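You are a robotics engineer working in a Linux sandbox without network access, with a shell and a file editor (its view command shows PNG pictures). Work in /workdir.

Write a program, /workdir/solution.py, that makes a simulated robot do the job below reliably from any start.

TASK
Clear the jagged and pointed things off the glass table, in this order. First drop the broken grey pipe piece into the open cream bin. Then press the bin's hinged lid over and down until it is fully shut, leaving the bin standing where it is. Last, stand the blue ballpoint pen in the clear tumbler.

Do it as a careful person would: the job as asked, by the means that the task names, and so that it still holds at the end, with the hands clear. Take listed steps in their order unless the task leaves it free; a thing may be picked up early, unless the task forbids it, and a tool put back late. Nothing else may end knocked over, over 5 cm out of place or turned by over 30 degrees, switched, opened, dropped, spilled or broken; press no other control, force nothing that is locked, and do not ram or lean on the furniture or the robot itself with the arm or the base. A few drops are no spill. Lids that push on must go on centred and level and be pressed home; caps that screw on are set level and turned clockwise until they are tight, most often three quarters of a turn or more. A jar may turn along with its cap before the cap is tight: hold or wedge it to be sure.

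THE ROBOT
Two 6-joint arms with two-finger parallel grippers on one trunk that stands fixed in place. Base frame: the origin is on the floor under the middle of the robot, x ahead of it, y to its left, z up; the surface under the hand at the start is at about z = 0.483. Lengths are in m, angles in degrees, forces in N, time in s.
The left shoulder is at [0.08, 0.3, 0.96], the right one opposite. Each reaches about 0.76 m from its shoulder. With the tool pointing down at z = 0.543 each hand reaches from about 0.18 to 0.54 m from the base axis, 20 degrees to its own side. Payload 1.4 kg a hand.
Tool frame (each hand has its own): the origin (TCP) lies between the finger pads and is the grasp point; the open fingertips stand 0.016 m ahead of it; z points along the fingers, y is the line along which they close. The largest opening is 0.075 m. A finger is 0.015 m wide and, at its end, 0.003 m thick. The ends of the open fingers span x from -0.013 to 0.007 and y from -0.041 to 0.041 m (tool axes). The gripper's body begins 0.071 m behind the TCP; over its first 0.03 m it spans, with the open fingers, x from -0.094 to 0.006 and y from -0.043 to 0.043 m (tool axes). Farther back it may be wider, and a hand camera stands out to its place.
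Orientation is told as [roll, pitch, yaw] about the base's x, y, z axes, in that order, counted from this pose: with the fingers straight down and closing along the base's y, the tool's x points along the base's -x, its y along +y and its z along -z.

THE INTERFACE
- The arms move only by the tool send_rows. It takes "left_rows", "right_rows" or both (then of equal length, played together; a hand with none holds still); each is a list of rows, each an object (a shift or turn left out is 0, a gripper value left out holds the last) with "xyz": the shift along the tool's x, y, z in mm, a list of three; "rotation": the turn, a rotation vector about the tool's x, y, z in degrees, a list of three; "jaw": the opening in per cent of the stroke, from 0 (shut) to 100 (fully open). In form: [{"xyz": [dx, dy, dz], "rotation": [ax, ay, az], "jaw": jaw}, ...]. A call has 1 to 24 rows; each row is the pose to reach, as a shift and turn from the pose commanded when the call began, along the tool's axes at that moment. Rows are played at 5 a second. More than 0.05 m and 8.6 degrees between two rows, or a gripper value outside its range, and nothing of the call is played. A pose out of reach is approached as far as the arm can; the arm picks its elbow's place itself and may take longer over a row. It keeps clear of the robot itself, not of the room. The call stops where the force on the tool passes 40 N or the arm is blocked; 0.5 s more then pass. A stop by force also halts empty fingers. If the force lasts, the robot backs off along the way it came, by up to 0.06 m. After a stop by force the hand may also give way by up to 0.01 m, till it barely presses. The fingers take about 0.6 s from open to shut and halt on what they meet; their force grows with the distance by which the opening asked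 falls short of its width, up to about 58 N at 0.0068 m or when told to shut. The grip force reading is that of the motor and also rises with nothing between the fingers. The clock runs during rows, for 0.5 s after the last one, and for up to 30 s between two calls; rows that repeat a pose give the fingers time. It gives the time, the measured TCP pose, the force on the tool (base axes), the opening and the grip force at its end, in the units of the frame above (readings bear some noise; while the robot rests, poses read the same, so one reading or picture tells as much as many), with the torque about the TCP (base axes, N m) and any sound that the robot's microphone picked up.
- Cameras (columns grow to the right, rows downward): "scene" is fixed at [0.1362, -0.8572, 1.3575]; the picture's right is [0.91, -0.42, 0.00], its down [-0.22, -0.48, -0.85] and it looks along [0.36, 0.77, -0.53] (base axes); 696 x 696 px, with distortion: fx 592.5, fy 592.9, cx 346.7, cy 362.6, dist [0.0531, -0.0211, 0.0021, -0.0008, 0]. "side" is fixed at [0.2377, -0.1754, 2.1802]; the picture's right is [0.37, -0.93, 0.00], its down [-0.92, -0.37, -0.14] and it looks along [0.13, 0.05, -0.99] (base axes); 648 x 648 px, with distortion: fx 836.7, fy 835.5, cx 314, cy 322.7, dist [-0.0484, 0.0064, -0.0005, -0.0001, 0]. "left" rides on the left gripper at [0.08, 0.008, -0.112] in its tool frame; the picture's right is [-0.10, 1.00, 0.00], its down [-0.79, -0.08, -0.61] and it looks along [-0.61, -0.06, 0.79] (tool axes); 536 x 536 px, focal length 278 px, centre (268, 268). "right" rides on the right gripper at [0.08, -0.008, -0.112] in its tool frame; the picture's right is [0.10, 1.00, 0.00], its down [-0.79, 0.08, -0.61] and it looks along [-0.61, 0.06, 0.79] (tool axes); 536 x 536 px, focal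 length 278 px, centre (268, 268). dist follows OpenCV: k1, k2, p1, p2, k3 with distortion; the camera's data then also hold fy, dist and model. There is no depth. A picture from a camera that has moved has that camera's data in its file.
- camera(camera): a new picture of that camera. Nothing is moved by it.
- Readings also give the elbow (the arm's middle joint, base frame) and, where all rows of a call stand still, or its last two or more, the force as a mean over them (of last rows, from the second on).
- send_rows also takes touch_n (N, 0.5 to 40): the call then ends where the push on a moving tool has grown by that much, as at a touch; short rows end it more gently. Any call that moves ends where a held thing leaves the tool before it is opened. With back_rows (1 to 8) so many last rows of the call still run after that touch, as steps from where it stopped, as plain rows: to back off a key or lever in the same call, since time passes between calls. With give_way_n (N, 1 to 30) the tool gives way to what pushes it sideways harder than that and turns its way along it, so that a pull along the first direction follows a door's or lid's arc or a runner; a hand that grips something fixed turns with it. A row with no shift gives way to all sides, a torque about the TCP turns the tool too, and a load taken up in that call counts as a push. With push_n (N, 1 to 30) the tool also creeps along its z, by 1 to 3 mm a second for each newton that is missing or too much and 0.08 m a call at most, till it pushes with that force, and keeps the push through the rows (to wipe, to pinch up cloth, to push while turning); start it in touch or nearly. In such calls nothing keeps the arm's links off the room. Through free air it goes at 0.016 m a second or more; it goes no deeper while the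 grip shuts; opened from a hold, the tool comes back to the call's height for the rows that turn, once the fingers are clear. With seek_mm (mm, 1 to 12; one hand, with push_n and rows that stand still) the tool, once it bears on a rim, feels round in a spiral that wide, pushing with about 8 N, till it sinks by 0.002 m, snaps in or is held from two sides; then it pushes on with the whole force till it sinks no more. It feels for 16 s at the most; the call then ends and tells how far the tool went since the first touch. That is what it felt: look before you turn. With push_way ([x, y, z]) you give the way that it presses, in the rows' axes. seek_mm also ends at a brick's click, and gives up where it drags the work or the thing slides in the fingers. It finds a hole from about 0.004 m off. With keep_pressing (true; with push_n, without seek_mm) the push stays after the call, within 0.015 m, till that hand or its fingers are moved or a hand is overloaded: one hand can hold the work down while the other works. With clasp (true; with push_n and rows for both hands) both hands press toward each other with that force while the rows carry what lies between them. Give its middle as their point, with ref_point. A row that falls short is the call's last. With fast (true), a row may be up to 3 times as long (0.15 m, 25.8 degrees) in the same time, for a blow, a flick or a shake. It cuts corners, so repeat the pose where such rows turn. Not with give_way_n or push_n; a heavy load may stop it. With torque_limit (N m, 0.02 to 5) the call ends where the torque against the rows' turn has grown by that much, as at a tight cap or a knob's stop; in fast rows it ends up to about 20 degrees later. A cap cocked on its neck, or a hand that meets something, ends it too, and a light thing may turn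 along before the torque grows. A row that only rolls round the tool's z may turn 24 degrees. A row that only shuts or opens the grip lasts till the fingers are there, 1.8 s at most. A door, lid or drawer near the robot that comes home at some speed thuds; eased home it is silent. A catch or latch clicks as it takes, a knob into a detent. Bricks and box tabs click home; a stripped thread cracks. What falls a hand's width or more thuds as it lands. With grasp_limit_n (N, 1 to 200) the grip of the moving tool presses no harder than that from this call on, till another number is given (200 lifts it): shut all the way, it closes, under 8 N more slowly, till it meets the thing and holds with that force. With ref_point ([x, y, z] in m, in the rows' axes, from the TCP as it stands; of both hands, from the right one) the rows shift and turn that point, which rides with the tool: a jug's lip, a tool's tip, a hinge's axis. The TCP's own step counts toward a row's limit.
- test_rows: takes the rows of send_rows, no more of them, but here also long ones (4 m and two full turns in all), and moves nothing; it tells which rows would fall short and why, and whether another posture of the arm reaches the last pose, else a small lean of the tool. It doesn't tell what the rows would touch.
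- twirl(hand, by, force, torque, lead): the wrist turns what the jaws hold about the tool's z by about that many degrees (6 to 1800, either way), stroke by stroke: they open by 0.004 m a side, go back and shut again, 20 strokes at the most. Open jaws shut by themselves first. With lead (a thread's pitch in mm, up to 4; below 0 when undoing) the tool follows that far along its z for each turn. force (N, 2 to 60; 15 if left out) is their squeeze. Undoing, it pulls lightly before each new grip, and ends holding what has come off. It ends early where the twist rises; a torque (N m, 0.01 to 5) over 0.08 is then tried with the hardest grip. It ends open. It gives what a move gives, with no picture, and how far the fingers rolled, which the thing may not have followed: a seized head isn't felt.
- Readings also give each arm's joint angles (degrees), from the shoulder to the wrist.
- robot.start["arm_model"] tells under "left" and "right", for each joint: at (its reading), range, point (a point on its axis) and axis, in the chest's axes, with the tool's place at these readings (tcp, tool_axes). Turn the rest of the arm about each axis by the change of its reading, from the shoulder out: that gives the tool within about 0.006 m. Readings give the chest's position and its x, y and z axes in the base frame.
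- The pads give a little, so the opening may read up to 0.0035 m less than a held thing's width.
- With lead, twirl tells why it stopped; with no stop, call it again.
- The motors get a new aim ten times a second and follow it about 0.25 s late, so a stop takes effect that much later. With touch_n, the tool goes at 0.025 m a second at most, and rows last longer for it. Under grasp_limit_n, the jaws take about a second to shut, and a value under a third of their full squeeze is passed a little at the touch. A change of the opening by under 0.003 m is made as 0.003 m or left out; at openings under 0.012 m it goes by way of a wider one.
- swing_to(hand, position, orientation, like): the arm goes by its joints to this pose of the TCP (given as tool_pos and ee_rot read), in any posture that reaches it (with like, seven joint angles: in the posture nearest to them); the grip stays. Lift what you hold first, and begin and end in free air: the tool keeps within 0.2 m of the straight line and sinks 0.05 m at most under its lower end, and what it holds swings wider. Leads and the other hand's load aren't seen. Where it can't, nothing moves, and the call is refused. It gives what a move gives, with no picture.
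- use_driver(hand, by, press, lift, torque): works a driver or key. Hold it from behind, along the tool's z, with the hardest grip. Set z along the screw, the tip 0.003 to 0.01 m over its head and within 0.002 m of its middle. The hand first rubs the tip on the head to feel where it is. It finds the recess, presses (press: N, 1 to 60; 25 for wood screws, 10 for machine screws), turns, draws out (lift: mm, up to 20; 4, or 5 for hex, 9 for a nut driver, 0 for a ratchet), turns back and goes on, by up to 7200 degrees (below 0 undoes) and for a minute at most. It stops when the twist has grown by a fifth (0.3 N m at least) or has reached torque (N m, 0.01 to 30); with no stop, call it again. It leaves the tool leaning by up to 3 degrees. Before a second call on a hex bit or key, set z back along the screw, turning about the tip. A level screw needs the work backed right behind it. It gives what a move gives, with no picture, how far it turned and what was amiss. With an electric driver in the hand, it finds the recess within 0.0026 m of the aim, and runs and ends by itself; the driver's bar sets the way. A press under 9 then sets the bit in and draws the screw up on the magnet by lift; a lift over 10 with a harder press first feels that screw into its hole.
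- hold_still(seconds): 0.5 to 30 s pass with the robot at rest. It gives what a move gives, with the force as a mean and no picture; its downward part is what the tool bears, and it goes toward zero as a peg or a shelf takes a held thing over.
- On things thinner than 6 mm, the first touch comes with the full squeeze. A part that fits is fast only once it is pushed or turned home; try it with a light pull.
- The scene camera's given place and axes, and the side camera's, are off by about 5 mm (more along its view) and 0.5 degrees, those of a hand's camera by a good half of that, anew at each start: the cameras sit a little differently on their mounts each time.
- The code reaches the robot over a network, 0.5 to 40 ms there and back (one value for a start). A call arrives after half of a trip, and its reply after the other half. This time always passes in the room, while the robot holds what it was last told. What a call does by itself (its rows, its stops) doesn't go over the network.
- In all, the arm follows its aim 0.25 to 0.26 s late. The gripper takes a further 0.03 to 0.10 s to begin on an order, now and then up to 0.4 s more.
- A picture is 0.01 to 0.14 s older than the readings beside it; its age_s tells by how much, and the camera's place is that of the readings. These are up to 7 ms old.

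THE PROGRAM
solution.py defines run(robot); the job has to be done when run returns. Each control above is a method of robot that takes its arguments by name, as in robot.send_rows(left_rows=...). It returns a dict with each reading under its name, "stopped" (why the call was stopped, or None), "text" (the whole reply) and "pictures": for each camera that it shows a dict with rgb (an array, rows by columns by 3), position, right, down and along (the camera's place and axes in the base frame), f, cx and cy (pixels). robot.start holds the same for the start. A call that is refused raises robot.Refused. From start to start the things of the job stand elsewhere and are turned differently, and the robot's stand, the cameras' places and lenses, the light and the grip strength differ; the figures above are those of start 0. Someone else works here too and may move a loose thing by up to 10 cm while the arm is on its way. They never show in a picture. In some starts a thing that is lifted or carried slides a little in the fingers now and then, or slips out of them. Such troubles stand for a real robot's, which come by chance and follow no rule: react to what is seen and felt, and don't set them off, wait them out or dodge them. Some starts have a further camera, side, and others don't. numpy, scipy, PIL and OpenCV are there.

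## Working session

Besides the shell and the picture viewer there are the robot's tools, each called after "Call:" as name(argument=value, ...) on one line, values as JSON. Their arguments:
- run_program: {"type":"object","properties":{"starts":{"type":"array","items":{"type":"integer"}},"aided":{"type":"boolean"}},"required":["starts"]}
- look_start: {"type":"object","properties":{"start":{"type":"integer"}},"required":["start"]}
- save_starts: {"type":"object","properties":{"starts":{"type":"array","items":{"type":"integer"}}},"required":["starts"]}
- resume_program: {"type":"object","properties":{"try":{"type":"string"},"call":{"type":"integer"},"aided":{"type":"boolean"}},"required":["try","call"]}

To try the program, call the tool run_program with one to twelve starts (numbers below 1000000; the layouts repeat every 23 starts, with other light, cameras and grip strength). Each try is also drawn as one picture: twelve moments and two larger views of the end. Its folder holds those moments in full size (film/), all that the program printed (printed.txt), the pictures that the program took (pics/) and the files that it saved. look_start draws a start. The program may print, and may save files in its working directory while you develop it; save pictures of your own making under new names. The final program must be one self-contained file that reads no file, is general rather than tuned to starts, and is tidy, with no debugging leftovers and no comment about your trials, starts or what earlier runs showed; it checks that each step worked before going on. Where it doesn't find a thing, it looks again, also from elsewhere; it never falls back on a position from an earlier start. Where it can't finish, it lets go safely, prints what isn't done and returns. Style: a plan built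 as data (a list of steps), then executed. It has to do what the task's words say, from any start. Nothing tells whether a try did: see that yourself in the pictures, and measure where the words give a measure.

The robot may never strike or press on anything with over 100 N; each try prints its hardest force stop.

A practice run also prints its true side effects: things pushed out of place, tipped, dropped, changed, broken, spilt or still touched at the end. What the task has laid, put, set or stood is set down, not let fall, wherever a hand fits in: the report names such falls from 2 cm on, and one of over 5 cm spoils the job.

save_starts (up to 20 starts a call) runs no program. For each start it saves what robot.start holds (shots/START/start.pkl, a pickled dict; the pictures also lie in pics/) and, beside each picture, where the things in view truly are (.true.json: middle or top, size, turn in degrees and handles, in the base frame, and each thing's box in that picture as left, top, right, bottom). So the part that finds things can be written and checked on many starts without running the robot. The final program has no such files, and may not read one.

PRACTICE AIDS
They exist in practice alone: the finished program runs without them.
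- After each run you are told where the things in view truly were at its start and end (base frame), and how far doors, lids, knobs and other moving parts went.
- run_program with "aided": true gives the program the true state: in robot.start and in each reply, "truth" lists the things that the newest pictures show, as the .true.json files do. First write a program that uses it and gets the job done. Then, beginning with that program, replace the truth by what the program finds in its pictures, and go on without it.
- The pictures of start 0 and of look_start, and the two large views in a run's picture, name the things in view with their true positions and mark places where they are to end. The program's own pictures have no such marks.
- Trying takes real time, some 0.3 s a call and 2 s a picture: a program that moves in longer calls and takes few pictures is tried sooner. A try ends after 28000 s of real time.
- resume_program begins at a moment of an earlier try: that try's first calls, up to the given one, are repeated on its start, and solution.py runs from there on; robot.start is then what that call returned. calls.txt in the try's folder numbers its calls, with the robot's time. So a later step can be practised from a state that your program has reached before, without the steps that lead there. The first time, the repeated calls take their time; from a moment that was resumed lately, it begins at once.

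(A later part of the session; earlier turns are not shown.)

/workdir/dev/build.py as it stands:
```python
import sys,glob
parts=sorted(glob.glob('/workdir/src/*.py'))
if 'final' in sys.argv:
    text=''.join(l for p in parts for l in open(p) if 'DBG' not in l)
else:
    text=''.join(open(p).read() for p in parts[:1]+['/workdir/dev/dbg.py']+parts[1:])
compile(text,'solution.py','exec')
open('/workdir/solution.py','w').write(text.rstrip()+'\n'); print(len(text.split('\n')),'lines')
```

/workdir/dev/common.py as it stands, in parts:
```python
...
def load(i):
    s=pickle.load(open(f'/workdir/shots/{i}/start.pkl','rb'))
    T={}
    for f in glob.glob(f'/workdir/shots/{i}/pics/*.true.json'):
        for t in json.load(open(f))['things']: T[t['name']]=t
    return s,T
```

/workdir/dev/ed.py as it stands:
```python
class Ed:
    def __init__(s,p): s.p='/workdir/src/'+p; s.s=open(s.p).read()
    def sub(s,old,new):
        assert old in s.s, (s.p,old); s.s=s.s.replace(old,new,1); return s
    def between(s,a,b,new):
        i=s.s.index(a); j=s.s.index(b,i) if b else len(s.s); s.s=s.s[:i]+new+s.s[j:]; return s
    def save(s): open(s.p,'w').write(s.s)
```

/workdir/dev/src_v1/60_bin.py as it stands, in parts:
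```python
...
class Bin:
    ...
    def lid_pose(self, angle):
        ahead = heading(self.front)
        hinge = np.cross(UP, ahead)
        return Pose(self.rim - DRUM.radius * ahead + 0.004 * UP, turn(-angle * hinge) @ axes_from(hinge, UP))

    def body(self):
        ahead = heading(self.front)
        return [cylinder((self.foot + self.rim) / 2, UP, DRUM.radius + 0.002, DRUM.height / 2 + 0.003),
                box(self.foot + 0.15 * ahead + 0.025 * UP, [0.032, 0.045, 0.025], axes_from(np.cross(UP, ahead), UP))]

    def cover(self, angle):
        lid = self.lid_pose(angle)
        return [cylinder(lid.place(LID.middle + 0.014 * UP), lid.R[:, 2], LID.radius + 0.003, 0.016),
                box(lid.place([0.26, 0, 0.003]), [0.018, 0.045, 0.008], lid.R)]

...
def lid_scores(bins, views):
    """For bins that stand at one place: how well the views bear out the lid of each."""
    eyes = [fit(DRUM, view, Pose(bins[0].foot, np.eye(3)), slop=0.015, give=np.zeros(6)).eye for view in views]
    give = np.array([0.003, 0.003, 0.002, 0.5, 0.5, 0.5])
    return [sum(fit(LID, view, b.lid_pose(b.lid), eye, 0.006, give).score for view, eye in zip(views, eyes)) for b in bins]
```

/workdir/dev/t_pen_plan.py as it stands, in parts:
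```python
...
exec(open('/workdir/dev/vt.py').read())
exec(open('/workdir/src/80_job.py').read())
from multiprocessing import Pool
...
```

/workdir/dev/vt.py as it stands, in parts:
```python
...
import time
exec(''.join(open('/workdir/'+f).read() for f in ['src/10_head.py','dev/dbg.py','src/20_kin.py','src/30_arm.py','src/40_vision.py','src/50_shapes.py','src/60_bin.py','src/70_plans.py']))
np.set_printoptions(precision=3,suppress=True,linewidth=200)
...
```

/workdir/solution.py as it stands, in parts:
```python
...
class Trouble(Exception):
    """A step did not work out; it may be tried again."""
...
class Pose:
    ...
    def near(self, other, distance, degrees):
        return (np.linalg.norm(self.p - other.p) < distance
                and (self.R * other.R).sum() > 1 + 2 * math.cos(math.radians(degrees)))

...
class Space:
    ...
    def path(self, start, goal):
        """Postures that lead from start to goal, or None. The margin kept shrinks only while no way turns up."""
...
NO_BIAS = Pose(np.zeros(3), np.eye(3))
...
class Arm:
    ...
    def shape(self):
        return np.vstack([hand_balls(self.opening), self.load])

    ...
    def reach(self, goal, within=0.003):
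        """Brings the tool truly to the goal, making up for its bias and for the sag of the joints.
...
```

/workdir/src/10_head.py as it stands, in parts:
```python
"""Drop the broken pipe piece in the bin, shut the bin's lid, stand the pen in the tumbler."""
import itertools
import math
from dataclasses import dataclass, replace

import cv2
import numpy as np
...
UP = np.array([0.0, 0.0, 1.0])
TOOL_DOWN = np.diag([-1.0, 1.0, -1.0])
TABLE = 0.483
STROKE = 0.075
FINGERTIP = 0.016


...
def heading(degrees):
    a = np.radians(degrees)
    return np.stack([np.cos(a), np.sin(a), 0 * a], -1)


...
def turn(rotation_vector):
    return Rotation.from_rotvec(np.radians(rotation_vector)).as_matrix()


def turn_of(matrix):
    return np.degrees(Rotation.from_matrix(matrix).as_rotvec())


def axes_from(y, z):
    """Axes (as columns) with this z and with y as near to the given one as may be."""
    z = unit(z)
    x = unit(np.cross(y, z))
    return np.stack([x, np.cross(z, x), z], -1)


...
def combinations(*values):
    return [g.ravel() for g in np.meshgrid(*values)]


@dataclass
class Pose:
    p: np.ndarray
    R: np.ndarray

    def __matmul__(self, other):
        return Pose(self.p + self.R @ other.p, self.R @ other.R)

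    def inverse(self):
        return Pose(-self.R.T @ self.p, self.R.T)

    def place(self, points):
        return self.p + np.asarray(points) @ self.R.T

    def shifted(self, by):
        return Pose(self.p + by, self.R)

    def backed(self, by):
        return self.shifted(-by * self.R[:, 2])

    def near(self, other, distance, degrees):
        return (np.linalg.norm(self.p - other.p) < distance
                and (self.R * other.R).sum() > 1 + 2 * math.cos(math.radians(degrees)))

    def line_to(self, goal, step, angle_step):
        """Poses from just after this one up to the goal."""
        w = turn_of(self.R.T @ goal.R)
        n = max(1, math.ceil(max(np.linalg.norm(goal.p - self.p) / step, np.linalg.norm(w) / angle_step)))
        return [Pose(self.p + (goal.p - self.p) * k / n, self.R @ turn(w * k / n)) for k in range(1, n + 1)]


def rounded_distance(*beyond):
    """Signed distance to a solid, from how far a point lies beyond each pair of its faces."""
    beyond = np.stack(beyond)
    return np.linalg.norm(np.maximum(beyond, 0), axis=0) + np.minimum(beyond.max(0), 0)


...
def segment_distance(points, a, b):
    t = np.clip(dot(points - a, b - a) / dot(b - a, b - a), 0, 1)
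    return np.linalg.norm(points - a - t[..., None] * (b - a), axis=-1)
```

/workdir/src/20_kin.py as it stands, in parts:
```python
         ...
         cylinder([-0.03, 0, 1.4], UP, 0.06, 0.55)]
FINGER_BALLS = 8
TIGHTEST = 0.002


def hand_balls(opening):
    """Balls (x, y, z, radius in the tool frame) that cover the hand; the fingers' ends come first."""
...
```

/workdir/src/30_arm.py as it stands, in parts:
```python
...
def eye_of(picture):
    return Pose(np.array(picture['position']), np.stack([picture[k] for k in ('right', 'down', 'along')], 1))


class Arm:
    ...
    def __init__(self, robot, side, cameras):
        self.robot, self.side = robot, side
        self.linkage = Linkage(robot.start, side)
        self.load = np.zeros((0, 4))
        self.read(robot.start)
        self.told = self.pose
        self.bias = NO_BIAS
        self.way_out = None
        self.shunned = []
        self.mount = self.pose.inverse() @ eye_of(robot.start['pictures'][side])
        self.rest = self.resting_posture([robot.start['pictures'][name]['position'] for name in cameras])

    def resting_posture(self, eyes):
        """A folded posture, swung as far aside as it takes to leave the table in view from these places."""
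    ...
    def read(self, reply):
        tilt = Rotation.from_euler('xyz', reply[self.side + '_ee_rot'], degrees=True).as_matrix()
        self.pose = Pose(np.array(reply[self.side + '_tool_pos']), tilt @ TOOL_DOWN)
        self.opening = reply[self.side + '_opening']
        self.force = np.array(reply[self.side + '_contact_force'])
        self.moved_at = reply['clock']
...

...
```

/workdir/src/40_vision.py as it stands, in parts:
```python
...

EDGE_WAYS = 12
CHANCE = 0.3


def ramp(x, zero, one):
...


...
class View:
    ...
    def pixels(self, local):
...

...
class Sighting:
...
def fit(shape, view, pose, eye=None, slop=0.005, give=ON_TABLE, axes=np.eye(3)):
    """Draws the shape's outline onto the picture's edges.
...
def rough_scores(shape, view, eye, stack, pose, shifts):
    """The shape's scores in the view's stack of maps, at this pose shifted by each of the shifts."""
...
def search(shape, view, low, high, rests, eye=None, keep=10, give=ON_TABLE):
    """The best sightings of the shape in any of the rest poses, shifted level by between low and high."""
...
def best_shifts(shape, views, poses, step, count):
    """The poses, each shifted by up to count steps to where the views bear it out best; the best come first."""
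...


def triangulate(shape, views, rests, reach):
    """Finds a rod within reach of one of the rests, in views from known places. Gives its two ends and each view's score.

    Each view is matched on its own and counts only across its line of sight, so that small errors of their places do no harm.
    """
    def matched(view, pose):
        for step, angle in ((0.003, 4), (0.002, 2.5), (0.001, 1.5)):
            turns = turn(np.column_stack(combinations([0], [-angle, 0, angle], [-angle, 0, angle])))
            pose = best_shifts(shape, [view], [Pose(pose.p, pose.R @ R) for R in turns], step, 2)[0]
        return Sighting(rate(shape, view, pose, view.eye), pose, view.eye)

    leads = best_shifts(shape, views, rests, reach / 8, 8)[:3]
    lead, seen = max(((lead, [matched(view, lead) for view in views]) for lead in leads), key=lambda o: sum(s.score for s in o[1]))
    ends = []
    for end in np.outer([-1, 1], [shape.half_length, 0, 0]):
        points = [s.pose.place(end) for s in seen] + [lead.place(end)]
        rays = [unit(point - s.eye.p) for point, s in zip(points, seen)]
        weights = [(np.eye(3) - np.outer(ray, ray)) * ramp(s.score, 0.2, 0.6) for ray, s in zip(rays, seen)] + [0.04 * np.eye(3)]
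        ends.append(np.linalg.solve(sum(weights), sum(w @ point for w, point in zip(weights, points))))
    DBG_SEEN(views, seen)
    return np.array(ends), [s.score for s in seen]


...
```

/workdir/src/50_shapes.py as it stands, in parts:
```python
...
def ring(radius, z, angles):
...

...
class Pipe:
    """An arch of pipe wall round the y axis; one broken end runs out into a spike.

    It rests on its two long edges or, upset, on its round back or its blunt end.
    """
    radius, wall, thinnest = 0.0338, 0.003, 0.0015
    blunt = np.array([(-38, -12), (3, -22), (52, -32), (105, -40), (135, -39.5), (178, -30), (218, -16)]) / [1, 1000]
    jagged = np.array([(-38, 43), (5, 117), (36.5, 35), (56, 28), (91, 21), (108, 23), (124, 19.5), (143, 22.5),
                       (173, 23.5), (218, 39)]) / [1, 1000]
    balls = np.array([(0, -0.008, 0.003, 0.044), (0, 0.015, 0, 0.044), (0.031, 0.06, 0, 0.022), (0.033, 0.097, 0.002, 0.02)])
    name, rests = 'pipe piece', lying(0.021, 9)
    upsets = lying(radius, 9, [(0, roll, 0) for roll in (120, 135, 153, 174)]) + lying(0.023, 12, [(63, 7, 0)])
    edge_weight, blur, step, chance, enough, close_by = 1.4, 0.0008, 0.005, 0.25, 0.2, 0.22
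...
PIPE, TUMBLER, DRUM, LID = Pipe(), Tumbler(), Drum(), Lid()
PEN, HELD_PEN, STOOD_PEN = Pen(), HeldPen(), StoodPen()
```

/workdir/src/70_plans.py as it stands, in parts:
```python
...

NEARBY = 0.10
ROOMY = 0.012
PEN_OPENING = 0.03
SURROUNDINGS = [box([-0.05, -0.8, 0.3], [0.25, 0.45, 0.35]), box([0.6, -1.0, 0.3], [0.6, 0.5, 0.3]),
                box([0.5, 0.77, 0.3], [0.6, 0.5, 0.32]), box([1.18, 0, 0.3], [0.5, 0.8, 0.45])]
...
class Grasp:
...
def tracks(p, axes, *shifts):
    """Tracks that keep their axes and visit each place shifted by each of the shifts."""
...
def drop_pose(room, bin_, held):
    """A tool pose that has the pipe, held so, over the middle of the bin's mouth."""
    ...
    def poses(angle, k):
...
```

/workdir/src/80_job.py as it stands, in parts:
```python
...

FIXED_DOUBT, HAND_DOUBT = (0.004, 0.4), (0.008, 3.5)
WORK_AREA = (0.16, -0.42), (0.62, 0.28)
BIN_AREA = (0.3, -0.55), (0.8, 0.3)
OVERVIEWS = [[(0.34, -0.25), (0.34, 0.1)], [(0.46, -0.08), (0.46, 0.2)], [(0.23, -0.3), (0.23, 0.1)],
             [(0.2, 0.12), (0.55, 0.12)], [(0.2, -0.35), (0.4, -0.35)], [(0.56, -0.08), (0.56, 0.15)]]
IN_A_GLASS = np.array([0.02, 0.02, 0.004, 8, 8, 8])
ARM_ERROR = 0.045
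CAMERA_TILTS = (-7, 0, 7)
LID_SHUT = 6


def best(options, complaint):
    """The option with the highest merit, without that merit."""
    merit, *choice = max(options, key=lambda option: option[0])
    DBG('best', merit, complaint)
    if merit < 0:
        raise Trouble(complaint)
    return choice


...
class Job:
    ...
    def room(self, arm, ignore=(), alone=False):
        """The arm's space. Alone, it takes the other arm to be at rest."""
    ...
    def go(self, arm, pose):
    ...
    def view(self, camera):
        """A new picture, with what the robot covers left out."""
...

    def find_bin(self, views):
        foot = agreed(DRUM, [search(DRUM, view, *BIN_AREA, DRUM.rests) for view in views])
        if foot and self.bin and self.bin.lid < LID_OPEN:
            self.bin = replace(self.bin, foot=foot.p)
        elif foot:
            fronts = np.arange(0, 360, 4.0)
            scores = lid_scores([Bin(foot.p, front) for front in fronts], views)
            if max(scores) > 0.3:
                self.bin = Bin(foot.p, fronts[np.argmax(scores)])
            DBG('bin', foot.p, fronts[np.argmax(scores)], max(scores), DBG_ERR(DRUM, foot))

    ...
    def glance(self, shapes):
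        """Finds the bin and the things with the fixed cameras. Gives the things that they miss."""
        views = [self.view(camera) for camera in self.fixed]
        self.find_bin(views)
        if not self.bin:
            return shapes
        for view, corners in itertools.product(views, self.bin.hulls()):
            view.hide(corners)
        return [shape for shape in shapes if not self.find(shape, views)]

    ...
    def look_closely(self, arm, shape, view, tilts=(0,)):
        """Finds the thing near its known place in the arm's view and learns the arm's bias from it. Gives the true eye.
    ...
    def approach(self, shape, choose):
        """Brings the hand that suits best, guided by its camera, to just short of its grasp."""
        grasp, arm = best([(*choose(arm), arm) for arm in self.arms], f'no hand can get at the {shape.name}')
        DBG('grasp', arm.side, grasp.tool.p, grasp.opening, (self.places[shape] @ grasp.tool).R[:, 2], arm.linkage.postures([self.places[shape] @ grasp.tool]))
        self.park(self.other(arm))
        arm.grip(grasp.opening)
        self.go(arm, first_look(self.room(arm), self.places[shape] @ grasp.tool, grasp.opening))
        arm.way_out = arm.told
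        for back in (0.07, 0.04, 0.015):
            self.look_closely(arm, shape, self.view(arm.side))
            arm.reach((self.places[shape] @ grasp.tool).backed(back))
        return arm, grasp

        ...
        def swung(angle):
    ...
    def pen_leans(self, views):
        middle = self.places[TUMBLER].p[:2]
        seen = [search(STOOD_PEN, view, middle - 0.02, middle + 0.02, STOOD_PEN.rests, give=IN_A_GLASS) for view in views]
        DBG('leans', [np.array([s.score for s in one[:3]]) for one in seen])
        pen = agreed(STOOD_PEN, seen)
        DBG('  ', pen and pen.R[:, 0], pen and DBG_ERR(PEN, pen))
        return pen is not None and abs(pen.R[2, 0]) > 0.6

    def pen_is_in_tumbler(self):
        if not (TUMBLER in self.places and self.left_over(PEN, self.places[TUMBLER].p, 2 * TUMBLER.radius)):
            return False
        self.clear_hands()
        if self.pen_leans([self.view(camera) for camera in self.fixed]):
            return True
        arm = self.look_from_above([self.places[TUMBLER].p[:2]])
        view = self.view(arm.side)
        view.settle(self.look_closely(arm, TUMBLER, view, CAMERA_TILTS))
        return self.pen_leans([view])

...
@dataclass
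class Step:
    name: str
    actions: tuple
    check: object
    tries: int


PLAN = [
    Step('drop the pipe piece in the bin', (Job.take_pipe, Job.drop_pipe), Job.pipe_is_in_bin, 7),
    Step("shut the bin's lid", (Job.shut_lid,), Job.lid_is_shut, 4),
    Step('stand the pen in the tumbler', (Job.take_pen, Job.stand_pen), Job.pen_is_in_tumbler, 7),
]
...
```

```bash
cd /workdir && cat > dev/e.py <<'EOF'
import sys; sys.path.insert(0,'/workdir/dev')
from ed import Ed
Ed('80_job.py').sub("""            self.look_closely(arm, shape, self.view(arm.side))
            arm.reach(""","""            former = arm.bias
            self.look_closely(arm, shape, self.view(arm.side))
            if former is not NO_BIAS and not arm.bias.near(former, 0.025, 10):
                raise Trouble(f'the {shape.name} has moved')
            arm.reach(""").save()
EOF
python dev/e.py; python dev/build.py final; for f in src/*.py; do grep -v DBG $f | awk -v f=$f 'length>120{print f": "length": "$0}'; done; python -m pyflakes solution.py; python -m pycodestyle --version
```

```text
1727 lines
src/20_kin.py: 126:     return [finger, finger * [1, -1, 1], np.array(list(itertools.product((-0.094, 0.008), (-0.046, 0.046), (-0.064, -0.15))))]
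src/20_kin.py: 137:     finger = rounded_distance(np.maximum(x - 0.008, 0.6 * (-0.006 - 1.3 * back - x)), np.maximum(-out, out - 0.003 - 0.35 * back), -back)
src/20_kin.py: 124:         elbow = np.arccos(np.clip((r * r + h * h - self.upper ** 2 - self.fore ** 2) / (2 * self.upper * self.fore), -1, 1))
src/20_kin.py: 122:         """Degrees left to the nearest joint limit. Those of a nearly straight elbow count less: they add little reach."""
src/30_arm.py: 121:             hidden = [(segment_distance(centres[:, None], eye, spots) < radii[:, None]).any(0) for eye in np.array(eyes)]
src/40_vision.py: 130:             grid = cv2.initUndistortRectifyMap(lens, np.array(picture['dist'], float), None, lens, rgb.shape[1::-1], cv2.CV_32FC1)
src/40_vision.py: 126:                 cv2.circle(self.clear, self.pixels(local).astype(int).tolist(), int(radius * self.focal[0] / local[2]), 0, -1)
src/40_vision.py: 123:     layers, weights, points = (np.concatenate(c) for c in zip(*[(n, np.full(len(p), w / len(p)), p) for n, w, p in parts]))
src/40_vision.py: 132:     scores = [sum(rough_scores(shape, view, view.eye, stack, pose, shifts) for view, stack in zip(views, stacks)) for pose in poses]
src/40_vision.py: 122:     """Finds a rod within reach of one of the rests, in views from known places. Gives its two ends and each view's score.
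src/40_vision.py: 126:     Each view is matched on its own and counts only across its line of sight, so that small errors of their places do no harm.
src/40_vision.py: 131:     lead, seen = max(((lead, [matched(view, lead) for view in views]) for lead in leads), key=lambda o: sum(s.score for s in o[1]))
src/40_vision.py: 129:         weights = [(np.eye(3) - np.outer(ray, ray)) * ramp(s.score, 0.2, 0.6) for ray, s in zip(rays, seen)] + [0.04 * np.eye(3)]
src/40_vision.py: 121:         alike = [[s for s in seen if s.score > shape.chance and s.pose.near(lead.pose, 0.045, 17)] for seen in sightings]
src/50_shapes.py: 122:     return [Pose((TABLE + height) * UP, turn(yaw * UP) @ turn(tilt)) for tilt in tilts for yaw in range(0, 360, yaw_step)]
src/50_shapes.py: 125:     balls = np.array([(0, -0.008, 0.003, 0.044), (0, 0.015, 0, 0.044), (0.031, 0.06, 0, 0.022), (0.033, 0.097, 0.002, 0.02)])
src/50_shapes.py: 128:             self.rests.append(Pose(foot + self.half_length * shaft, axes_from(heading(toward + 90), end * shaft)[:, [2, 0, 1]]))
src/50_shapes.py: 127:         wall = np.vstack([ring(self.radius, z, toward + np.linspace(-0.8, 0.8, 7) * half)[0] for z in (0.07, 0.15, 0.23, 0.3)])
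src/60_bin.py: 123:     return [sum(fit(LID, view, b.lid_pose(b.lid), eye, 0.006, give).score for view, eye in zip(views, eyes)) for b in bins]
src/70_plans.py: 129:     """The tool's pose in the thing's frame, the opening that it comes with, and the thing's pose in the tool frame once held."""
src/70_plans.py: 131:     merit = np.where(ease > TIGHTEST, np.maximum(ease + 2 * np.minimum(ease, ROOMY) + liking + 0.02, 1e-4), ease - TIGHTEST - 1e-4)
src/70_plans.py: 124:         pair, flip, lean = combinations(np.flatnonzero(np.abs(across[:, 2]) < 0.4), [-1, 1], [-35, -25, -15, 0, 15, 25, 35])
src/70_plans.py: 126:         liking = 1.5 * np.minimum(play - 0.012, 0) - 0.0001 * np.abs(lean) - 0.01 * cant - 0.05 * np.abs(middle[:, 1]) - worse
src/70_plans.py: 122:         space = replace(room, solids=room.solids + bin_.body() + bin_.cover(angle), hand=hand_balls(0)[FINGER_BALLS + 4:])
src/70_plans.py: 124:     tip = tumbler.p + (TUMBLER.floor - 0.002) * UP - 0.45 * (TUMBLER.height - TUMBLER.floor) * (upward / upward[:, 2:] - UP)
src/70_plans.py: 124:     """Grips near either end of the pen, with their merits. Fingers that come askew swing the pen into line as they shut."""
src/70_plans.py: 127:     """A grip from which the pen can be stood in the tumbler; failing that, any: it can then be laid down at a handier spot."""
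src/70_plans.py: 122:     ease = replace(room, hand=hand_balls(opening)).ease(*tracks(near.p + shifts, np.tile(near.R, (len(shifts), 1, 1)), 0))
src/70_plans.py: 128:     toward, dip, far, roll = combinations(np.arange(0, 360, 15.0), np.arange(10, 90, 12.0), distance * np.array([1, 1.25, 1.5]),
src/80_job.py: 124:         A hand's camera looks over the table for those that are missing, or that seem to lie where a close look missed them.
src/80_job.py: 123:         eyes = [arm.true_pose @ arm.mount @ Pose(np.zeros(3), turn([a, b, 0])) for a, b in itertools.product(tilts, tilts)]
src/80_job.py: 128:         sightings = [s for eye in eyes for s in search(shape, view, last.p[:2] - ARM_ERROR, last.p[:2] + ARM_ERROR, rests, eye)]
src/80_job.py: 124:         """Takes the hands out of the way after a setback. What is held is laid down at its second one, to be taken anew."""
src/80_job.py: 135:             self.go(arm, *best([drop_pose(self.room(arm), self.bin, self.load.held)], 'the pipe piece cannot be brought over the bin'))
src/80_job.py: 125:         scores = lid_scores([replace(self.bin, lid=angle) for angle in angles], [self.view(camera) for camera in self.fixed])
src/80_job.py: 123:         """Learns from such views the holding arm's bias and the pen's swing in the fingers. Tells if they show the pen."""
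src/80_job.py: 122:         self.load.held = swung(turn_of(axes_from([0, 1, 0], ends[1] - ends[0]) @ axes_from([0, 1, 0], held.R[:, 0]).T)[1])
src/80_job.py: 122:         """Two poses, well apart, from which the watcher sees the tumbler and the pen over it; their merit comes first."""
src/80_job.py: 122:         seen = [search(STOOD_PEN, view, middle - 0.02, middle + 0.02, STOOD_PEN.rests, give=IN_A_GLASS) for view in views]
python3.13: No module named pyflakes
python3.13: No module named pycodestyle
```

```bash
cd /workdir && cp -r src dev/src_before_tidy && cat > dev/e.py <<'EOF'
import sys; sys.path.insert(0,'/workdir/dev')
from ed import Ed
Ed('10_head.py').sub('''"""Drop the broken pipe piece in the bin, shut the bin's lid, stand the pen in the tumbler."""
''','''"""Drop the broken pipe piece in the bin, shut the bin's lid, stand the pen in the tumbler.

The things are found by fitting their outlines to the cameras' pictures. The hands' cameras then make up for the
errors of the soft arms. The plan is the list at the end of the file. Units are m, degrees and N.
"""
''').sub("""TABLE = 0.483
STROKE = 0.075
FINGERTIP = 0.016
""","""TABLE = 0.483  # height of the table's top
STROKE = 0.075  # widest opening of the fingers
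FINGERTIP = 0.016  # from the TCP to the fingers' ends
""").sub("""class Pose:
    p: np.ndarray""","""class Pose:
    \"\"\"A place and three axes (as columns).\"\"\"
    p: np.ndarray""").save()
Ed('20_kin.py').sub("""    return [finger, finger * [1, -1, 1], np.array(list(itertools.product((-0.094, 0.008), (-0.046, 0.046), (-0.064, -0.15))))]
""","""    body = np.array(list(itertools.product((-0.094, 0.008), (-0.046, 0.046), (-0.064, -0.15))))
    return [finger, finger * [1, -1, 1], body]
""").sub("""    finger = rounded_distance(np.maximum(x - 0.008, 0.6 * (-0.006 - 1.3 * back - x)), np.maximum(-out, out - 0.003 - 0.35 * back), -back)
""","""    finger = rounded_distance(np.maximum(x - 0.008, 0.6 * (-0.006 - 1.3 * back - x)),
                              np.maximum(-out, out - 0.003 - 0.35 * back), -back)
""").sub("""        elbow = np.arccos(np.clip((r * r + h * h - self.upper ** 2 - self.fore ** 2) / (2 * self.upper * self.fore), -1, 1))
""","""        cosine = (r * r + h * h - self.upper ** 2 - self.fore ** 2) / (2 * self.upper * self.fore)
        elbow = np.arccos(np.clip(cosine, -1, 1))
""").sub("Degrees left to the nearest joint limit. Those of a nearly straight elbow count less: they add little reach.","Degrees left to the nearest joint limit. Those of a nearly straight elbow add little, and count less."
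).sub("""FINGER_BALLS = 8
TIGHTEST = 0.002
""","""FINGER_BALLS = 8  # so many of the hand's balls cover the fingers' ends
TIGHTEST = 0.002  # least room in which a track is run
""").save()
Ed('30_arm.py').sub("""            hidden = [(segment_distance(centres[:, None], eye, spots) < radii[:, None]).any(0) for eye in np.array(eyes)]
""","""            hidden = [(segment_distance(centres[:, None], eye, spots) < radii[:, None]).any(0) for eye in eyes]
""").sub("self.resting_posture([robot.start['pictures'][name]['position'] for name in cameras])","self.resting_posture([eye_of(robot.start['pictures'][name]).p for name in cameras])").save()
Ed('40_vision.py').sub("""EDGE_WAYS = 12
CHANCE = 0.3
""","""EDGE_WAYS = 12  # directions that edges are sorted by
CHANCE = 0.3  # share of an outline that meets edges by chance
""").sub("""            grid = cv2.initUndistortRectifyMap(lens, np.array(picture['dist'], float), None, lens, rgb.shape[1::-1], cv2.CV_32FC1)
""","""            distortion = np.array(picture['dist'], float)
            grid = cv2.initUndistortRectifyMap(lens, distortion, None, lens, rgb.shape[1::-1], cv2.CV_32FC1)
""").sub("""                cv2.circle(self.clear, self.pixels(local).astype(int).tolist(), int(radius * self.focal[0] / local[2]), 0, -1)
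""","""                middle = self.pixels(local).astype(int).tolist()
                cv2.circle(self.clear, middle, int(radius * self.focal[0] / local[2]), 0, -1)
""").sub("""    layers, weights, points = (np.concatenate(c) for c in zip(*[(n, np.full(len(p), w / len(p)), p) for n, w, p in parts]))
""","""    layers, weights, points = map(np.concatenate, zip(*[(n, np.full(len(p), w / len(p)), p) for n, w, p in parts]))
""").sub("""    scores = [sum(rough_scores(shape, view, view.eye, stack, pose, shifts) for view, stack in zip(views, stacks)) for pose in poses]
""","""    scores = [sum(rough_scores(shape, view, view.eye, stack, pose, shifts) for view, stack in zip(views, stacks))
              for pose in poses]
""").sub("Finds a rod within reach of one of the rests, in views from known places. Gives its two ends and each view's score.","Finds a rod within reach of one of the rests, in views from known places. Gives its ends and each view's score."
).sub("Each view is matched on its own and counts only across its line of sight, so that small errors of their places do no harm.","Each view is matched on its own and counts only across its line of sight, so small errors of its place do no harm."
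).sub("""    leads = best_shifts(shape, views, rests, reach / 8, 8)[:3]
    lead, seen = max(((lead, [matched(view, lead) for view in views]) for lead in leads), key=lambda o: sum(s.score for s in o[1]))
""","""    leads = best_shifts(shape, views, rests, reach / 8, 8)[:3]
    matches = [(lead, [matched(view, lead) for view in views]) for lead in leads]
    lead, seen = max(matches, key=lambda match: sum(s.score for s in match[1]))
""").sub("""        weights = [(np.eye(3) - np.outer(ray, ray)) * ramp(s.score, 0.2, 0.6) for ray, s in zip(rays, seen)] + [0.04 * np.eye(3)]
""","""        weights = [(np.eye(3) - np.outer(ray, ray)) * ramp(s.score, 0.2, 0.6) for ray, s in zip(rays, seen)]
        weights.append(0.04 * np.eye(3))
""").sub("""        alike = [[s for s in seen if s.score > shape.chance and s.pose.near(lead.pose, 0.045, 17)] for seen in sightings]
""","""        alike = [[s for s in seen if s.score > shape.chance and s.pose.near(lead.pose, 0.045, 17)]
                 for seen in sightings]
""").save()
Ed('50_shapes.py').sub("""    return [Pose((TABLE + height) * UP, turn(yaw * UP) @ turn(tilt)) for tilt in tilts for yaw in range(0, 360, yaw_step)]
""","""    return [Pose((TABLE + height) * UP, turn(yaw * UP) @ turn(tilt))
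            for tilt in tilts for yaw in range(0, 360, yaw_step)]
""").sub("""(0, 0.015, 0, 0.044), (0.031, 0.06, 0, 0.022), (0.033, 0.097, 0.002, 0.02)])""","""(0, 0.015, 0, 0.044),
                      (0.031, 0.06, 0, 0.022), (0.033, 0.097, 0.002, 0.02)])"""
).sub("""    It rests on its two long edges or, upset, on its round back or its blunt end.
""","""    Each end is told as pairs of an angle round the axis and a y.
    It rests on its two long edges or, upset, on its round back or its blunt end.
""").sub("""            self.rests.append(Pose(foot + self.half_length * shaft, axes_from(heading(toward + 90), end * shaft)[:, [2, 0, 1]]))
""","""            axes = axes_from(heading(toward + 90), end * shaft)[:, [2, 0, 1]]
            self.rests.append(Pose(foot + self.half_length * shaft, axes))
""").sub("""        wall = np.vstack([ring(self.radius, z, toward + np.linspace(-0.8, 0.8, 7) * half)[0] for z in (0.07, 0.15, 0.23, 0.3)])
""","""        near = toward + np.linspace(-0.8, 0.8, 7) * half
        wall = np.vstack([ring(self.radius, z, near)[0] for z in (0.07, 0.15, 0.23, 0.3)])
""").save()
Ed('60_bin.py').sub("""    return [sum(fit(LID, view, b.lid_pose(b.lid), eye, 0.006, give).score for view, eye in zip(views, eyes)) for b in bins]
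""","""    return [sum(fit(LID, view, b.lid_pose(b.lid), eye, 0.006, give).score for view, eye in zip(views, eyes))
            for b in bins]
""").save()
Ed('70_plans.py').sub("""NEARBY = 0.10
ROOMY = 0.012
PEN_OPENING = 0.03
SURROUNDINGS""","""NEARBY = 0.10  # how far short of a grasp the hand first looks
ROOMY = 0.012  # room beyond which more counts little
PEN_OPENING = 0.03
# The arms keep out of the space round the table's free part, where furniture and other things stand.
SURROUNDINGS""").sub("The tool's pose in the thing's frame, the opening that it comes with, and the thing's pose in the tool frame once held.","The tool's pose in the thing's frame, the opening that it comes with, and the held thing's pose in the tool's."
).sub("""    merit = np.where(ease > TIGHTEST, np.maximum(ease + 2 * np.minimum(ease, ROOMY) + liking + 0.02, 1e-4), ease - TIGHTEST - 1e-4)
""","""    rank = np.maximum(ease + 2 * np.minimum(ease, ROOMY) + liking + 0.02, 1e-4)
    merit = np.where(ease > TIGHTEST, rank, ease - TIGHTEST - 1e-4)
""").sub("""        pair, flip, lean = combinations(np.flatnonzero(np.abs(across[:, 2]) < 0.4), [-1, 1], [-35, -25, -15, 0, 15, 25, 35])
""","""        level = np.flatnonzero(np.abs(across[:, 2]) < 0.4)
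        pair, flip, lean = combinations(level, [-1, 1], [-35, -25, -15, 0, 15, 25, 35])
""").sub("""        liking = 1.5 * np.minimum(play - 0.012, 0) - 0.0001 * np.abs(lean) - 0.01 * cant - 0.05 * np.abs(middle[:, 1]) - worse
""","""        liking = (1.5 * np.minimum(play - 0.012, 0) - 0.0001 * np.abs(lean) - 0.01 * cant
                  - 0.05 * np.abs(middle[:, 1]) - worse)
""").sub("""        space = replace(room, solids=room.solids + bin_.body() + bin_.cover(angle), hand=hand_balls(0)[FINGER_BALLS + 4:])
""","""        solids = room.solids + bin_.body() + bin_.cover(angle)
        space = replace(room, solids=solids, hand=hand_balls(0)[FINGER_BALLS + 4:])
""").sub("""    tip = tumbler.p + (TUMBLER.floor - 0.002) * UP - 0.45 * (TUMBLER.height - TUMBLER.floor) * (upward / upward[:, 2:] - UP)
""","""    slant = upward / upward[:, 2:] - UP
    tip = tumbler.p + (TUMBLER.floor - 0.002) * UP - 0.45 * (TUMBLER.height - TUMBLER.floor) * slant
""").sub("Grips near either end of the pen, with their merits. Fingers that come askew swing the pen into line as they shut.","Grips near either end of the pen, with their merits. Fingers that come askew swing it into line as they shut."
).sub("A grip from which the pen can be stood in the tumbler; failing that, any: it can then be laid down at a handier spot.","A grip from which the pen can be stood in the tumbler; failing that, any, to lay it down at a handier spot."
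).sub("""    ease = replace(room, hand=hand_balls(opening)).ease(*tracks(near.p + shifts, np.tile(near.R, (len(shifts), 1, 1)), 0))
""","""    space = replace(room, hand=hand_balls(opening))
    ease = space.ease(*tracks(near.p + shifts, np.tile(near.R, (len(shifts), 1, 1)), 0))
""").sub("""combinations(np.arange(0, 360, 15.0), np.arange(10, 90, 12.0), distance * np.array([1, 1.25, 1.5]),
                                          np.arange(0, 360, 30.0))""","""combinations(np.arange(0, 360, 15.0), np.arange(10, 90, 12.0),
                                          distance * np.array([1, 1.25, 1.5]), np.arange(0, 360, 30.0))""").save()
Ed('80_job.py').between("FIXED_DOUBT, HAND_DOUBT","def best(","""FIXED_DOUBT, HAND_DOUBT = (0.004, 0.4), (0.008, 3.5)
WORK_AREA = (0.16, -0.42), (0.62, 0.28)
BIN_AREA = (0.3, -0.55), (0.8, 0.3)
# Strips of the table, each told by its two ends, that a hand's camera looks over when a thing is missing.
OVERVIEWS = [[(0.34, -0.25), (0.34, 0.1)], [(0.46, -0.08), (0.46, 0.2)], [(0.23, -0.3), (0.23, 0.1)],
             [(0.2, 0.12), (0.55, 0.12)], [(0.2, -0.35), (0.4, -0.35)], [(0.56, -0.08), (0.56, 0.15)]]
IN_A_GLASS = np.array([0.02, 0.02, 0.004, 8, 8, 8])  # how a standing pen may shift and turn in a fit
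ARM_ERROR = 0.045  # how far a hand may truly be from where it is read
CAMERA_TILTS = (-7, 0, 7)
LID_SHUT = 6  # angle up to which a pressed lid looks shut


""").sub("A hand's camera looks over the table for those that are missing, or that seem to lie where a close look missed them.","A hand's camera looks for those that are missing, or that seem to lie where a close look missed them."
).sub("""        eyes = [arm.true_pose @ arm.mount @ Pose(np.zeros(3), turn([a, b, 0])) for a, b in itertools.product(tilts, tilts)]
""","""        eyes = [arm.true_pose @ arm.mount @ Pose(np.zeros(3), turn([a, b, 0])) for a in tilts for b in tilts]
""").sub("""        sightings = [s for eye in eyes for s in search(shape, view, last.p[:2] - ARM_ERROR, last.p[:2] + ARM_ERROR, rests, eye)]
""","""        area = last.p[:2] - ARM_ERROR, last.p[:2] + ARM_ERROR
        sightings = [s for eye in eyes for s in search(shape, view, *area, rests, eye)]
""").sub("Takes the hands out of the way after a setback. What is held is laid down at its second one, to be taken anew.","Takes the hands out of the way after a setback. At its second one, what is held is laid down again."
).sub("""            self.go(arm, *best([drop_pose(self.room(arm), self.bin, self.load.held)], 'the pipe piece cannot be brought over the bin'))
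""","""            over_bin = drop_pose(self.room(arm), self.bin, self.load.held)
            self.go(arm, *best([over_bin], 'the pipe piece cannot be brought over the bin'))
""").sub("""        scores = lid_scores([replace(self.bin, lid=angle) for angle in angles], [self.view(camera) for camera in self.fixed])
""","""        scores = lid_scores([replace(self.bin, lid=angle) for angle in angles], self.fixed_views())
""").sub("""    def find_bin(self, views):""","""    def fixed_views(self):
        return [self.view(camera) for camera in self.fixed]

    def find_bin(self, views):""").sub("""        views = [self.view(camera) for camera in self.fixed]
        self.find_bin""","""        views = self.fixed_views()
        self.find_bin""").sub("self.pen_leans([self.view(camera) for camera in self.fixed])","self.pen_leans(self.fixed_views())"
).sub("Learns from such views the holding arm's bias and the pen's swing in the fingers. Tells if they show the pen.","Learns from such views the holding arm's bias and the pen's swing in the fingers. Tells if they show it."
).sub("""        self.load.held = swung(turn_of(axes_from([0, 1, 0], ends[1] - ends[0]) @ axes_from([0, 1, 0], held.R[:, 0]).T)[1])
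""","""        swing = axes_from([0, 1, 0], ends[1] - ends[0]) @ axes_from([0, 1, 0], held.R[:, 0]).T
        self.load.held = swung(turn_of(swing)[1])
""").sub("Two poses, well apart, from which the watcher sees the tumbler and the pen over it; their merit comes first.","The merit of two poses, well apart, from which the watcher sees the pen over the tumbler, and the poses."
).sub("""        seen = [search(STOOD_PEN, view, middle - 0.02, middle + 0.02, STOOD_PEN.rests, give=IN_A_GLASS) for view in views]
""","""        area = middle - 0.02, middle + 0.02
        seen = [search(STOOD_PEN, view, *area, STOOD_PEN.rests, give=IN_A_GLASS) for view in views]
""").sub("""class Step:
    name: str""","""class Step:
    \"\"\"The actions are run in turn, and tried again until the check passes.\"\"\"
    name: str""").save()
EOF
python dev/e.py; python dev/build.py final; awk 'length>120{print FNR": "length": "$0}' solution.py
cat > dev/lint.py <<'EOF'
import ast,collections
t=ast.parse(open('/workdir/solution.py').read())
loads=collections.Counter(n.id for n in ast.walk(t) if isinstance(n,ast.Name) and isinstance(n.ctx,ast.Load))
attrs=collections.Counter(n.attr for n in ast.walk(t) if isinstance(n,ast.Attribute) and isinstance(n.ctx,ast.Load))
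for n in ast.walk(t):
    if isinstance(n,(ast.FunctionDef,ast.ClassDef)) and not loads[n.name] and not attrs[n.name] and not n.name.startswith('__'): print('unused def',n.name)
    if isinstance(n,ast.Name) and isinstance(n.ctx,ast.Store) and not loads[n.id] and not attrs[n.id] and n.id!='_': print('unused name',n.id,n.lineno)
    if isinstance(n,ast.Attribute) and isinstance(n.ctx,ast.Store) and not attrs[n.attr]: print('unused attr',n.attr,n.lineno)
    if isinstance(n,ast.FunctionDef):
        ld={m.id for m in ast.walk(n) if isinstance(m,ast.Name) and isinstance(m.ctx,ast.Load)}
        for m in ast.walk(n):
            if isinstance(m,ast.Name) and isinstance(m.ctx,ast.Store) and m.id not in ld and m.id!='_': print('unused local',n.name,m.id,m.lineno)
        for a in n.args.args:
            if a.arg not in ld and a.arg!='self': print('unused arg',n.name,a.arg)
    if isinstance(n,(ast.Import,ast.ImportFrom)):
        for a in n.names:
            if not loads[a.asname or a.name]: print('unused import',a.name)
EOF
python dev/lint.py; grep -n -i 'DBG\|truth\|pickle\|open(' solution.py
```

```text
1763 lines
unused def run
unused arg patches eye
unused arg patches eye
unused attr force 380
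unused attr rgb 516
```

```bash
cd /workdir && sed -i "s/^\(        self.force = np.array(reply\[self.side + '_contact_force'\])\)$/\1  # DBG/" src/30_arm.py && sed -i "s/^\(        self.rgb = rgb\)$/\1  # DBG/" src/40_vision.py && python dev/build.py final && python dev/lint.py && python -c "import solution; print(solution.PLAN[0].name)"; rm -rf __pycache__
```

```text
1761 lines
unused def run
unused arg patches eye
unused arg patches eye
drop the pipe piece in the bin
```

Call:
run_program(starts=[46000,46001,46002,46003,46004,46005,46006])

```text
start 46000: the program ran to its end; ended at 204 s after 94 calls; force stops 0; side effects: none; picture: runs/024_start46000/film.png
truly, at the start (base frame, m): broken pipe piece middle [0.272, -0.232, 0.51], turned -170.0 degrees; bin top [0.541, -0.263, 0.507], turned -14.0 degrees; pedal bin lid middle [0.578, -0.12, 0.957], turned to 94.0 degrees (shut 0.0, open 94.0); ballpoint pen middle [0.472, 0.025, 0.488], turned -113.0 degrees; tumbler top [0.372, 0.001, 0.495], turned 95.0 degrees; pedal bin middle [0.541, -0.263, 0.656], turned -14.0 degrees; mobile phone middle [0.564, 0.383, 0.584], turned 160.0 degrees; pedal middle [0.504, -0.408, 0.522], turned to -0.0 degrees (shut 0.0, open 6.0)
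truly, at the end (base frame, m): pedal bin lid middle [0.541, -0.264, 0.846], turned to -0.0 degrees (shut 0.0, open 94.0); ballpoint pen middle [0.373, -0.01, 0.551], turned 109.0 degrees; pedal middle [0.504, -0.408, 0.522], turned to -0.0 degrees (shut 0.0, open 6.0)
truly, parts that move: pedal bin lid turns from 0 (shut) to 94 (open) degrees: 94 at the start, -0 to 94 on the way, -0 at the end; pedal turns from 0 (shut) to 6 (open) degrees: -0 at the start, -0 to -0 on the way, -0 at the end
The job is done.

start 46001: the program ran to its end; ended at 280 s after 129 calls; force stops 0; side effects: none; picture: runs/024_start46001/film.png
truly, at the start (base frame, m): broken pipe piece middle [0.314, -0.198, 0.51], turned 172.0 degrees; pedal bin lid middle [0.55, -0.378, 0.957], turned to 94.0 degrees (shut 0.0, open 94.0); ballpoint pen middle [0.311, 0.13, 0.488], turned 172.0 degrees; tumbler top [0.259, 0.038, 0.495], turned 138.0 degrees; mobile phone middle [0.564, 0.383, 0.584], turned 160.0 degrees; pedal bin middle [0.55, -0.23, 0.656], turned 180.0 degrees
truly, at the end (base frame, m): pedal bin lid middle [0.55, -0.229, 0.846], turned to -0.0 degrees (shut 0.0, open 94.0); ballpoint pen middle [0.264, 0.029, 0.551], turned 113.0 degrees; tumbler top [0.259, 0.038, 0.495], turned 138.0 degrees; plastic bag middle [0.184, 0.52, 0.412]
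truly, parts that move: pedal bin lid turns from 0 (shut) to 94 (open) degrees: 94 at the start, -0 to 94 on the way, -0 at the end; pedal turns from 0 (shut) to 6 (open) degrees: -0 at the start, -0 to -0 on the way, -0 at the end
take_pipe: the right arm stopped: stopped in row 6 (right hand): the held thing left the tool; the commanded pose is now the measured one
take_pipe: the pipe piece is no longer where it was seen
The job is done.

start 46002: the program ran to its end; ended at 269 s after 117 calls; force stops 0; side effects: none; picture: runs/024_start46002/film.png
truly, at the start (base frame, m): broken pipe piece middle [0.305, -0.275, 0.51], turned 132.0 degrees; pedal bin lid middle [0.531, -0.389, 0.957], turned to 94.0 degrees (shut 0.0, open 94.0); ballpoint pen middle [0.452, 0.112, 0.488], turned 96.0 degrees; tumbler top [0.248, 0.113, 0.495], turned 108.0 degrees; mobile phone middle [0.564, 0.383, 0.584], turned 160.0 degrees; pedal bin middle [0.542, -0.241, 0.656], turned 176.0 degrees; tumbler middle [0.248, 0.113, 0.529], turned 108.0 degrees
truly, at the end (base frame, m): pedal bin lid middle [0.542, -0.24, 0.846], turned to -0.0 degrees (shut 0.0, open 94.0); ballpoint pen middle [0.243, 0.102, 0.551], turned 88.0 degrees; tumbler top [0.248, 0.113, 0.495], turned 108.0 degrees; mobile phone middle [0.564, 0.383, 0.584], turned 160.0 degrees; plastic bag middle [0.184, 0.52, 0.412]
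truly, parts that move: pedal bin lid turns from 0 (shut) to 94 (open) degrees: 94 at the start, -0 to 94 on the way, -0 at the end; pedal turns from 0 (shut) to 6 (open) degrees: -0 at the start, -0 to -0 on the way, -0 at the end
drop_pipe: the right arm stopped: stopped in row 11 (right hand): the held thing left the tool; the commanded pose is now the measured one
The job is done.

start 46003: the program ran to its end; ended at 182 s after 90 calls; force stops 0; side effects: none; picture: runs/024_start46003/film.png
truly, at the start (base frame, m): broken pipe piece middle [0.25, -0.162, 0.51], turned 98.0 degrees; pedal bin lid middle [0.55, -0.378, 0.957], turned to 94.0 degrees (shut 0.0, open 94.0); ballpoint pen middle [0.406, 0.035, 0.488], turned 59.0 degrees; tumbler top [0.279, -0.003, 0.495], turned -18.0 degrees; mobile phone middle [0.564, 0.383, 0.584], turned 160.0 degrees; pedal bin middle [0.55, -0.23, 0.656], turned 180.0 degrees
truly, at the end (base frame, m): pedal bin lid middle [0.55, -0.229, 0.846], turned to -0.0 degrees (shut 0.0, open 94.0); ballpoint pen middle [0.268, -0.024, 0.559], turned -119.0 degrees; tumbler top [0.279, -0.003, 0.495], turned -18.0 degrees
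truly, parts that move: pedal bin lid turns from 0 (shut) to 94 (open) degrees: 94 at the start, -0 to 94 on the way, -0 at the end; pedal turns from 0 (shut) to 6 (open) degrees: -0 at the start, -0 to -0 on the way, -0 at the end
The job is done.

start 46004: the program ran to its end; ended at 206 s after 97 calls; force stops 0; side effects: none; picture: runs/024_start46004/film.png
truly, at the start (base frame, m): broken pipe piece middle [0.31, -0.15, 0.51], turned -73.0 degrees; bin top [0.572, -0.251, 0.507], turned -178.0 degrees; pedal bin lid middle [0.577, -0.399, 0.957], turned to 94.0 degrees (shut 0.0, open 94.0); ballpoint pen middle [0.392, 0.004, 0.488], turned -47.0 degrees; tumbler top [0.285, 0.132, 0.495], turned 3.0 degrees; mobile phone middle [0.564, 0.383, 0.584], turned 160.0 degrees; pedal bin middle [0.572, -0.251, 0.656], turned -178.0 degrees; tumbler middle [0.285, 0.132, 0.529], turned 3.0 degrees; pedal middle [0.567, -0.101, 0.522], turned to -0.0 degrees (shut 0.0, open 6.0)
truly, at the end (base frame, m): pedal bin lid middle [0.572, -0.25, 0.846], turned to -0.0 degrees (shut 0.0, open 94.0); ballpoint pen middle [0.28, 0.146, 0.552], turned 107.0 degrees; tumbler top [0.285, 0.132, 0.495], turned 3.0 degrees; mobile phone middle [0.564, 0.383, 0.584], turned 160.0 degrees
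truly, parts that move: pedal bin lid turns from 0 (shut) to 94 (open) degrees: 94 at the start, -0 to 94 on the way, -0 at the end; pedal turns from 0 (shut) to 6 (open) degrees: -0 at the start, -0 to -0 on the way, -0 at the end
The job is done.

start 46005: the program ran to its end; ended at 185 s after 92 calls; force stops 0; side effects: none; picture: runs/024_start46005/film.png
truly, at the start (base frame, m): broken pipe piece middle [0.261, -0.163, 0.51], turned 105.0 degrees; pedal bin lid middle [0.55, -0.428, 0.957], turned to 94.0 degrees (shut 0.0, open 94.0); ballpoint pen middle [0.408, -0.016, 0.488], turned -114.0 degrees; tumbler top [0.291, 0.007, 0.495], turned 124.0 degrees; mobile phone middle [0.564, 0.333, 0.584], turned 160.0 degrees; pedal bin middle [0.55, -0.28, 0.656], turned 180.0 degrees; pedal middle [0.55, -0.13, 0.522], turned to -0.0 degrees (shut 0.0, open 6.0)
truly, at the end (base frame, m): pedal bin lid middle [0.55, -0.279, 0.846], turned to -0.0 degrees (shut 0.0, open 94.0); ballpoint pen middle [0.289, -0.005, 0.551], turned 66.0 degrees; tumbler top [0.291, 0.007, 0.495], turned 125.0 degrees; plastic bag middle [0.184, 0.47, 0.412]
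truly, parts that move: pedal bin lid turns from 0 (shut) to 94 (open) degrees: 94 at the start, -0 to 94 on the way, -0 at the end; pedal turns from 0 (shut) to 6 (open) degrees: -0 at the start, -0 to -0 on the way, -0 at the end
The job is done.

start 46006: the program ran to its end; ended at 251 s after 118 calls; force stops 0; side effects: none; picture: runs/024_start46006/film.png
truly, at the start (base frame, m): broken pipe piece middle [0.277, -0.217, 0.51], turned 77.0 degrees; bin top [0.55, -0.28, 0.507], turned 180.0 degrees; pedal bin lid middle [0.55, -0.428, 0.957], turned to 94.0 degrees (shut 0.0, open 94.0); ballpoint pen middle [0.405, -0.03, 0.488], turned -177.0 degrees; tumbler top [0.28, 0.057, 0.495], turned -141.0 degrees; mobile phone middle [0.564, 0.333, 0.584], turned 160.0 degrees; pedal bin middle [0.55, -0.28, 0.656], turned 180.0 degrees; pedal middle [0.55, -0.13, 0.522], turned to -0.0 degrees (shut 0.0, open 6.0)
truly, at the end (base frame, m): pedal bin lid middle [0.55, -0.279, 0.846], turned to -0.0 degrees (shut 0.0, open 94.0); ballpoint pen middle [0.278, 0.068, 0.551], turned -89.0 degrees; tumbler top [0.28, 0.057, 0.495], turned -141.0 degrees
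truly, parts that move: pedal bin lid turns from 0 (shut) to 94 (open) degrees: 94 at the start, -0 to 94 on the way, -0 at the end; pedal turns from 0 (shut) to 6 (open) degrees: -0 at the start, -0 to -0 on the way, -0 at the end
take_pen: the left arm stopped: stopped in row 5 (left hand): the held thing left the tool; the commanded pose is now the measured one
The job is done.
```

```bash
cd /workdir && head -50 runs/024_start46002/calls.txt | cut -c1-140; ls runs/024_start46002 runs/024_start46002/pics | tr '\n' ' ' | cut -c1-1500; cat dev/mont.py
```

```text
1 0.1 s camera
2 0.2 s camera
3 11.8 s send_rows
4 12.7 s send_rows
5 18.4 s send_rows
6 23.8 s send_rows
7 24.7 s send_rows
8 24.7 s camera
9 26.4 s send_rows
10 27.1 s send_rows
11 27.1 s camera
12 28.6 s send_rows
13 28.6 s camera
14 30.0 s send_rows
15 30.8 s send_rows
16 31.9 s send_rows
17 33.0 s send_rows
18 34.7 s send_rows
19 34.7 s camera
20 34.8 s camera
21 39.7 s send_rows
22 40.8 s send_rows
23 46.5 s send_rows
24 51.8 s send_rows
25 57.1 s send_rows
26 58.0 s send_rows
27 58.0 s camera
28 58.1 s camera
29 89.0 s send_rows
30 94.7 s send_rows
31 100.0 s send_rows
32 103.7 s send_rows
33 103.7 s camera
34 105.0 s send_rows
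35 105.7 s send_rows
36 105.7 s camera
37 107.1 s send_rows
38 107.1 s camera
39 108.3 s send_rows
40 109.0 s send_rows
41 110.1 s send_rows
42 111.2 s send_rows
43 112.7 s send_rows
44 113.6 s send_rows
45 113.6 s camera
46 113.7 s camera
47 120.8 s send_rows
48 124.2 s send_rows
49 124.2 s camera
50 124.2 s camera
runs/024_start46002: calls.txt film film.png pics printed.txt solution.py  runs/024_start46002/pics: 000_left.json 000_left.png 000_right.json 000_right.png 000_scene.json 000_scene.png 000_side.json 000_side.png 001_scene.json 001_scene.png 002_side.json 002_side.png 011_right.json 011_right.png 014_right.json 014_right.png 016_right.json 016_right.png 023_scene.json 023_scene.png 024_side.json 024_side.png 035_scene.json 035_scene.png 036_side.json 036_side.png 044_right.json 044_right.png 048_right.json 048_right.png 050_right.json 050_right.png 058_scene.json 058_scene.png 059_side.json 059_side.png 063_scene.json 063_scene.png 064_side.json 064_side.png 071_scene.json 071_scene.png 072_side.json 072_side.png 073_scene.json 073_scene.png 074_side.json 074_side.png 082_scene.json 082_scene.png 083_side.json 083_side.png 095_scene.json 095_scene.png 096_side.json 096_side.png 097_scene.json 097_scene.png 098_side.json 098_side.png 103_left.json 103_left.png 105_left.json 105_left.png 107_left.json 107_left.png 117_scene.json 117_scene.png 118_side.json 118_side.png 124_right.json 124_right.png 126_right.json 126_right.png 129_right.json 129_right.png 131_right.json 131_right.png 140_scene.json 140_scene.png 141_side.json 141_side.png 
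import sys,cv2,numpy as np,os
def mont(ims,cols,sz,labels=None):
    out=[]
    for k,im in enumerate(ims):
        im=cv2.resize(im,(sz,sz) if isinstance(sz,int) else sz,interpolation=cv2.INTER_AREA if im.shape[1]>(sz if isinstance(sz,int) else sz[0]) else cv2.INTER_CUBIC)
        if labels: 
            cv2.putText(im,str(labels[k]),(4,18),0,0.6,(0,0,0),3);cv2.putText(im,str(labels[k]),(4,18),0,0.6,(0,255,255),1)
        out.append(im)
    while len(out)%cols: out.append(np.zeros_like(out[0]))
    return np.vstack([np.hstack(out[i:i+cols]) for i in range(0,len(out),cols)])
if __name__=='__main__':
    o=sys.argv[1];cols=int(sys.argv[2]);sz=int(sys.argv[3]);fs=sys.argv[4:]
    cv2.imwrite(o,mont([cv2.imread(f) for f in fs],cols,sz,['/'.join(f.split('/')[-3:]).replace('pics/','')[:-4] for f in fs]))
```

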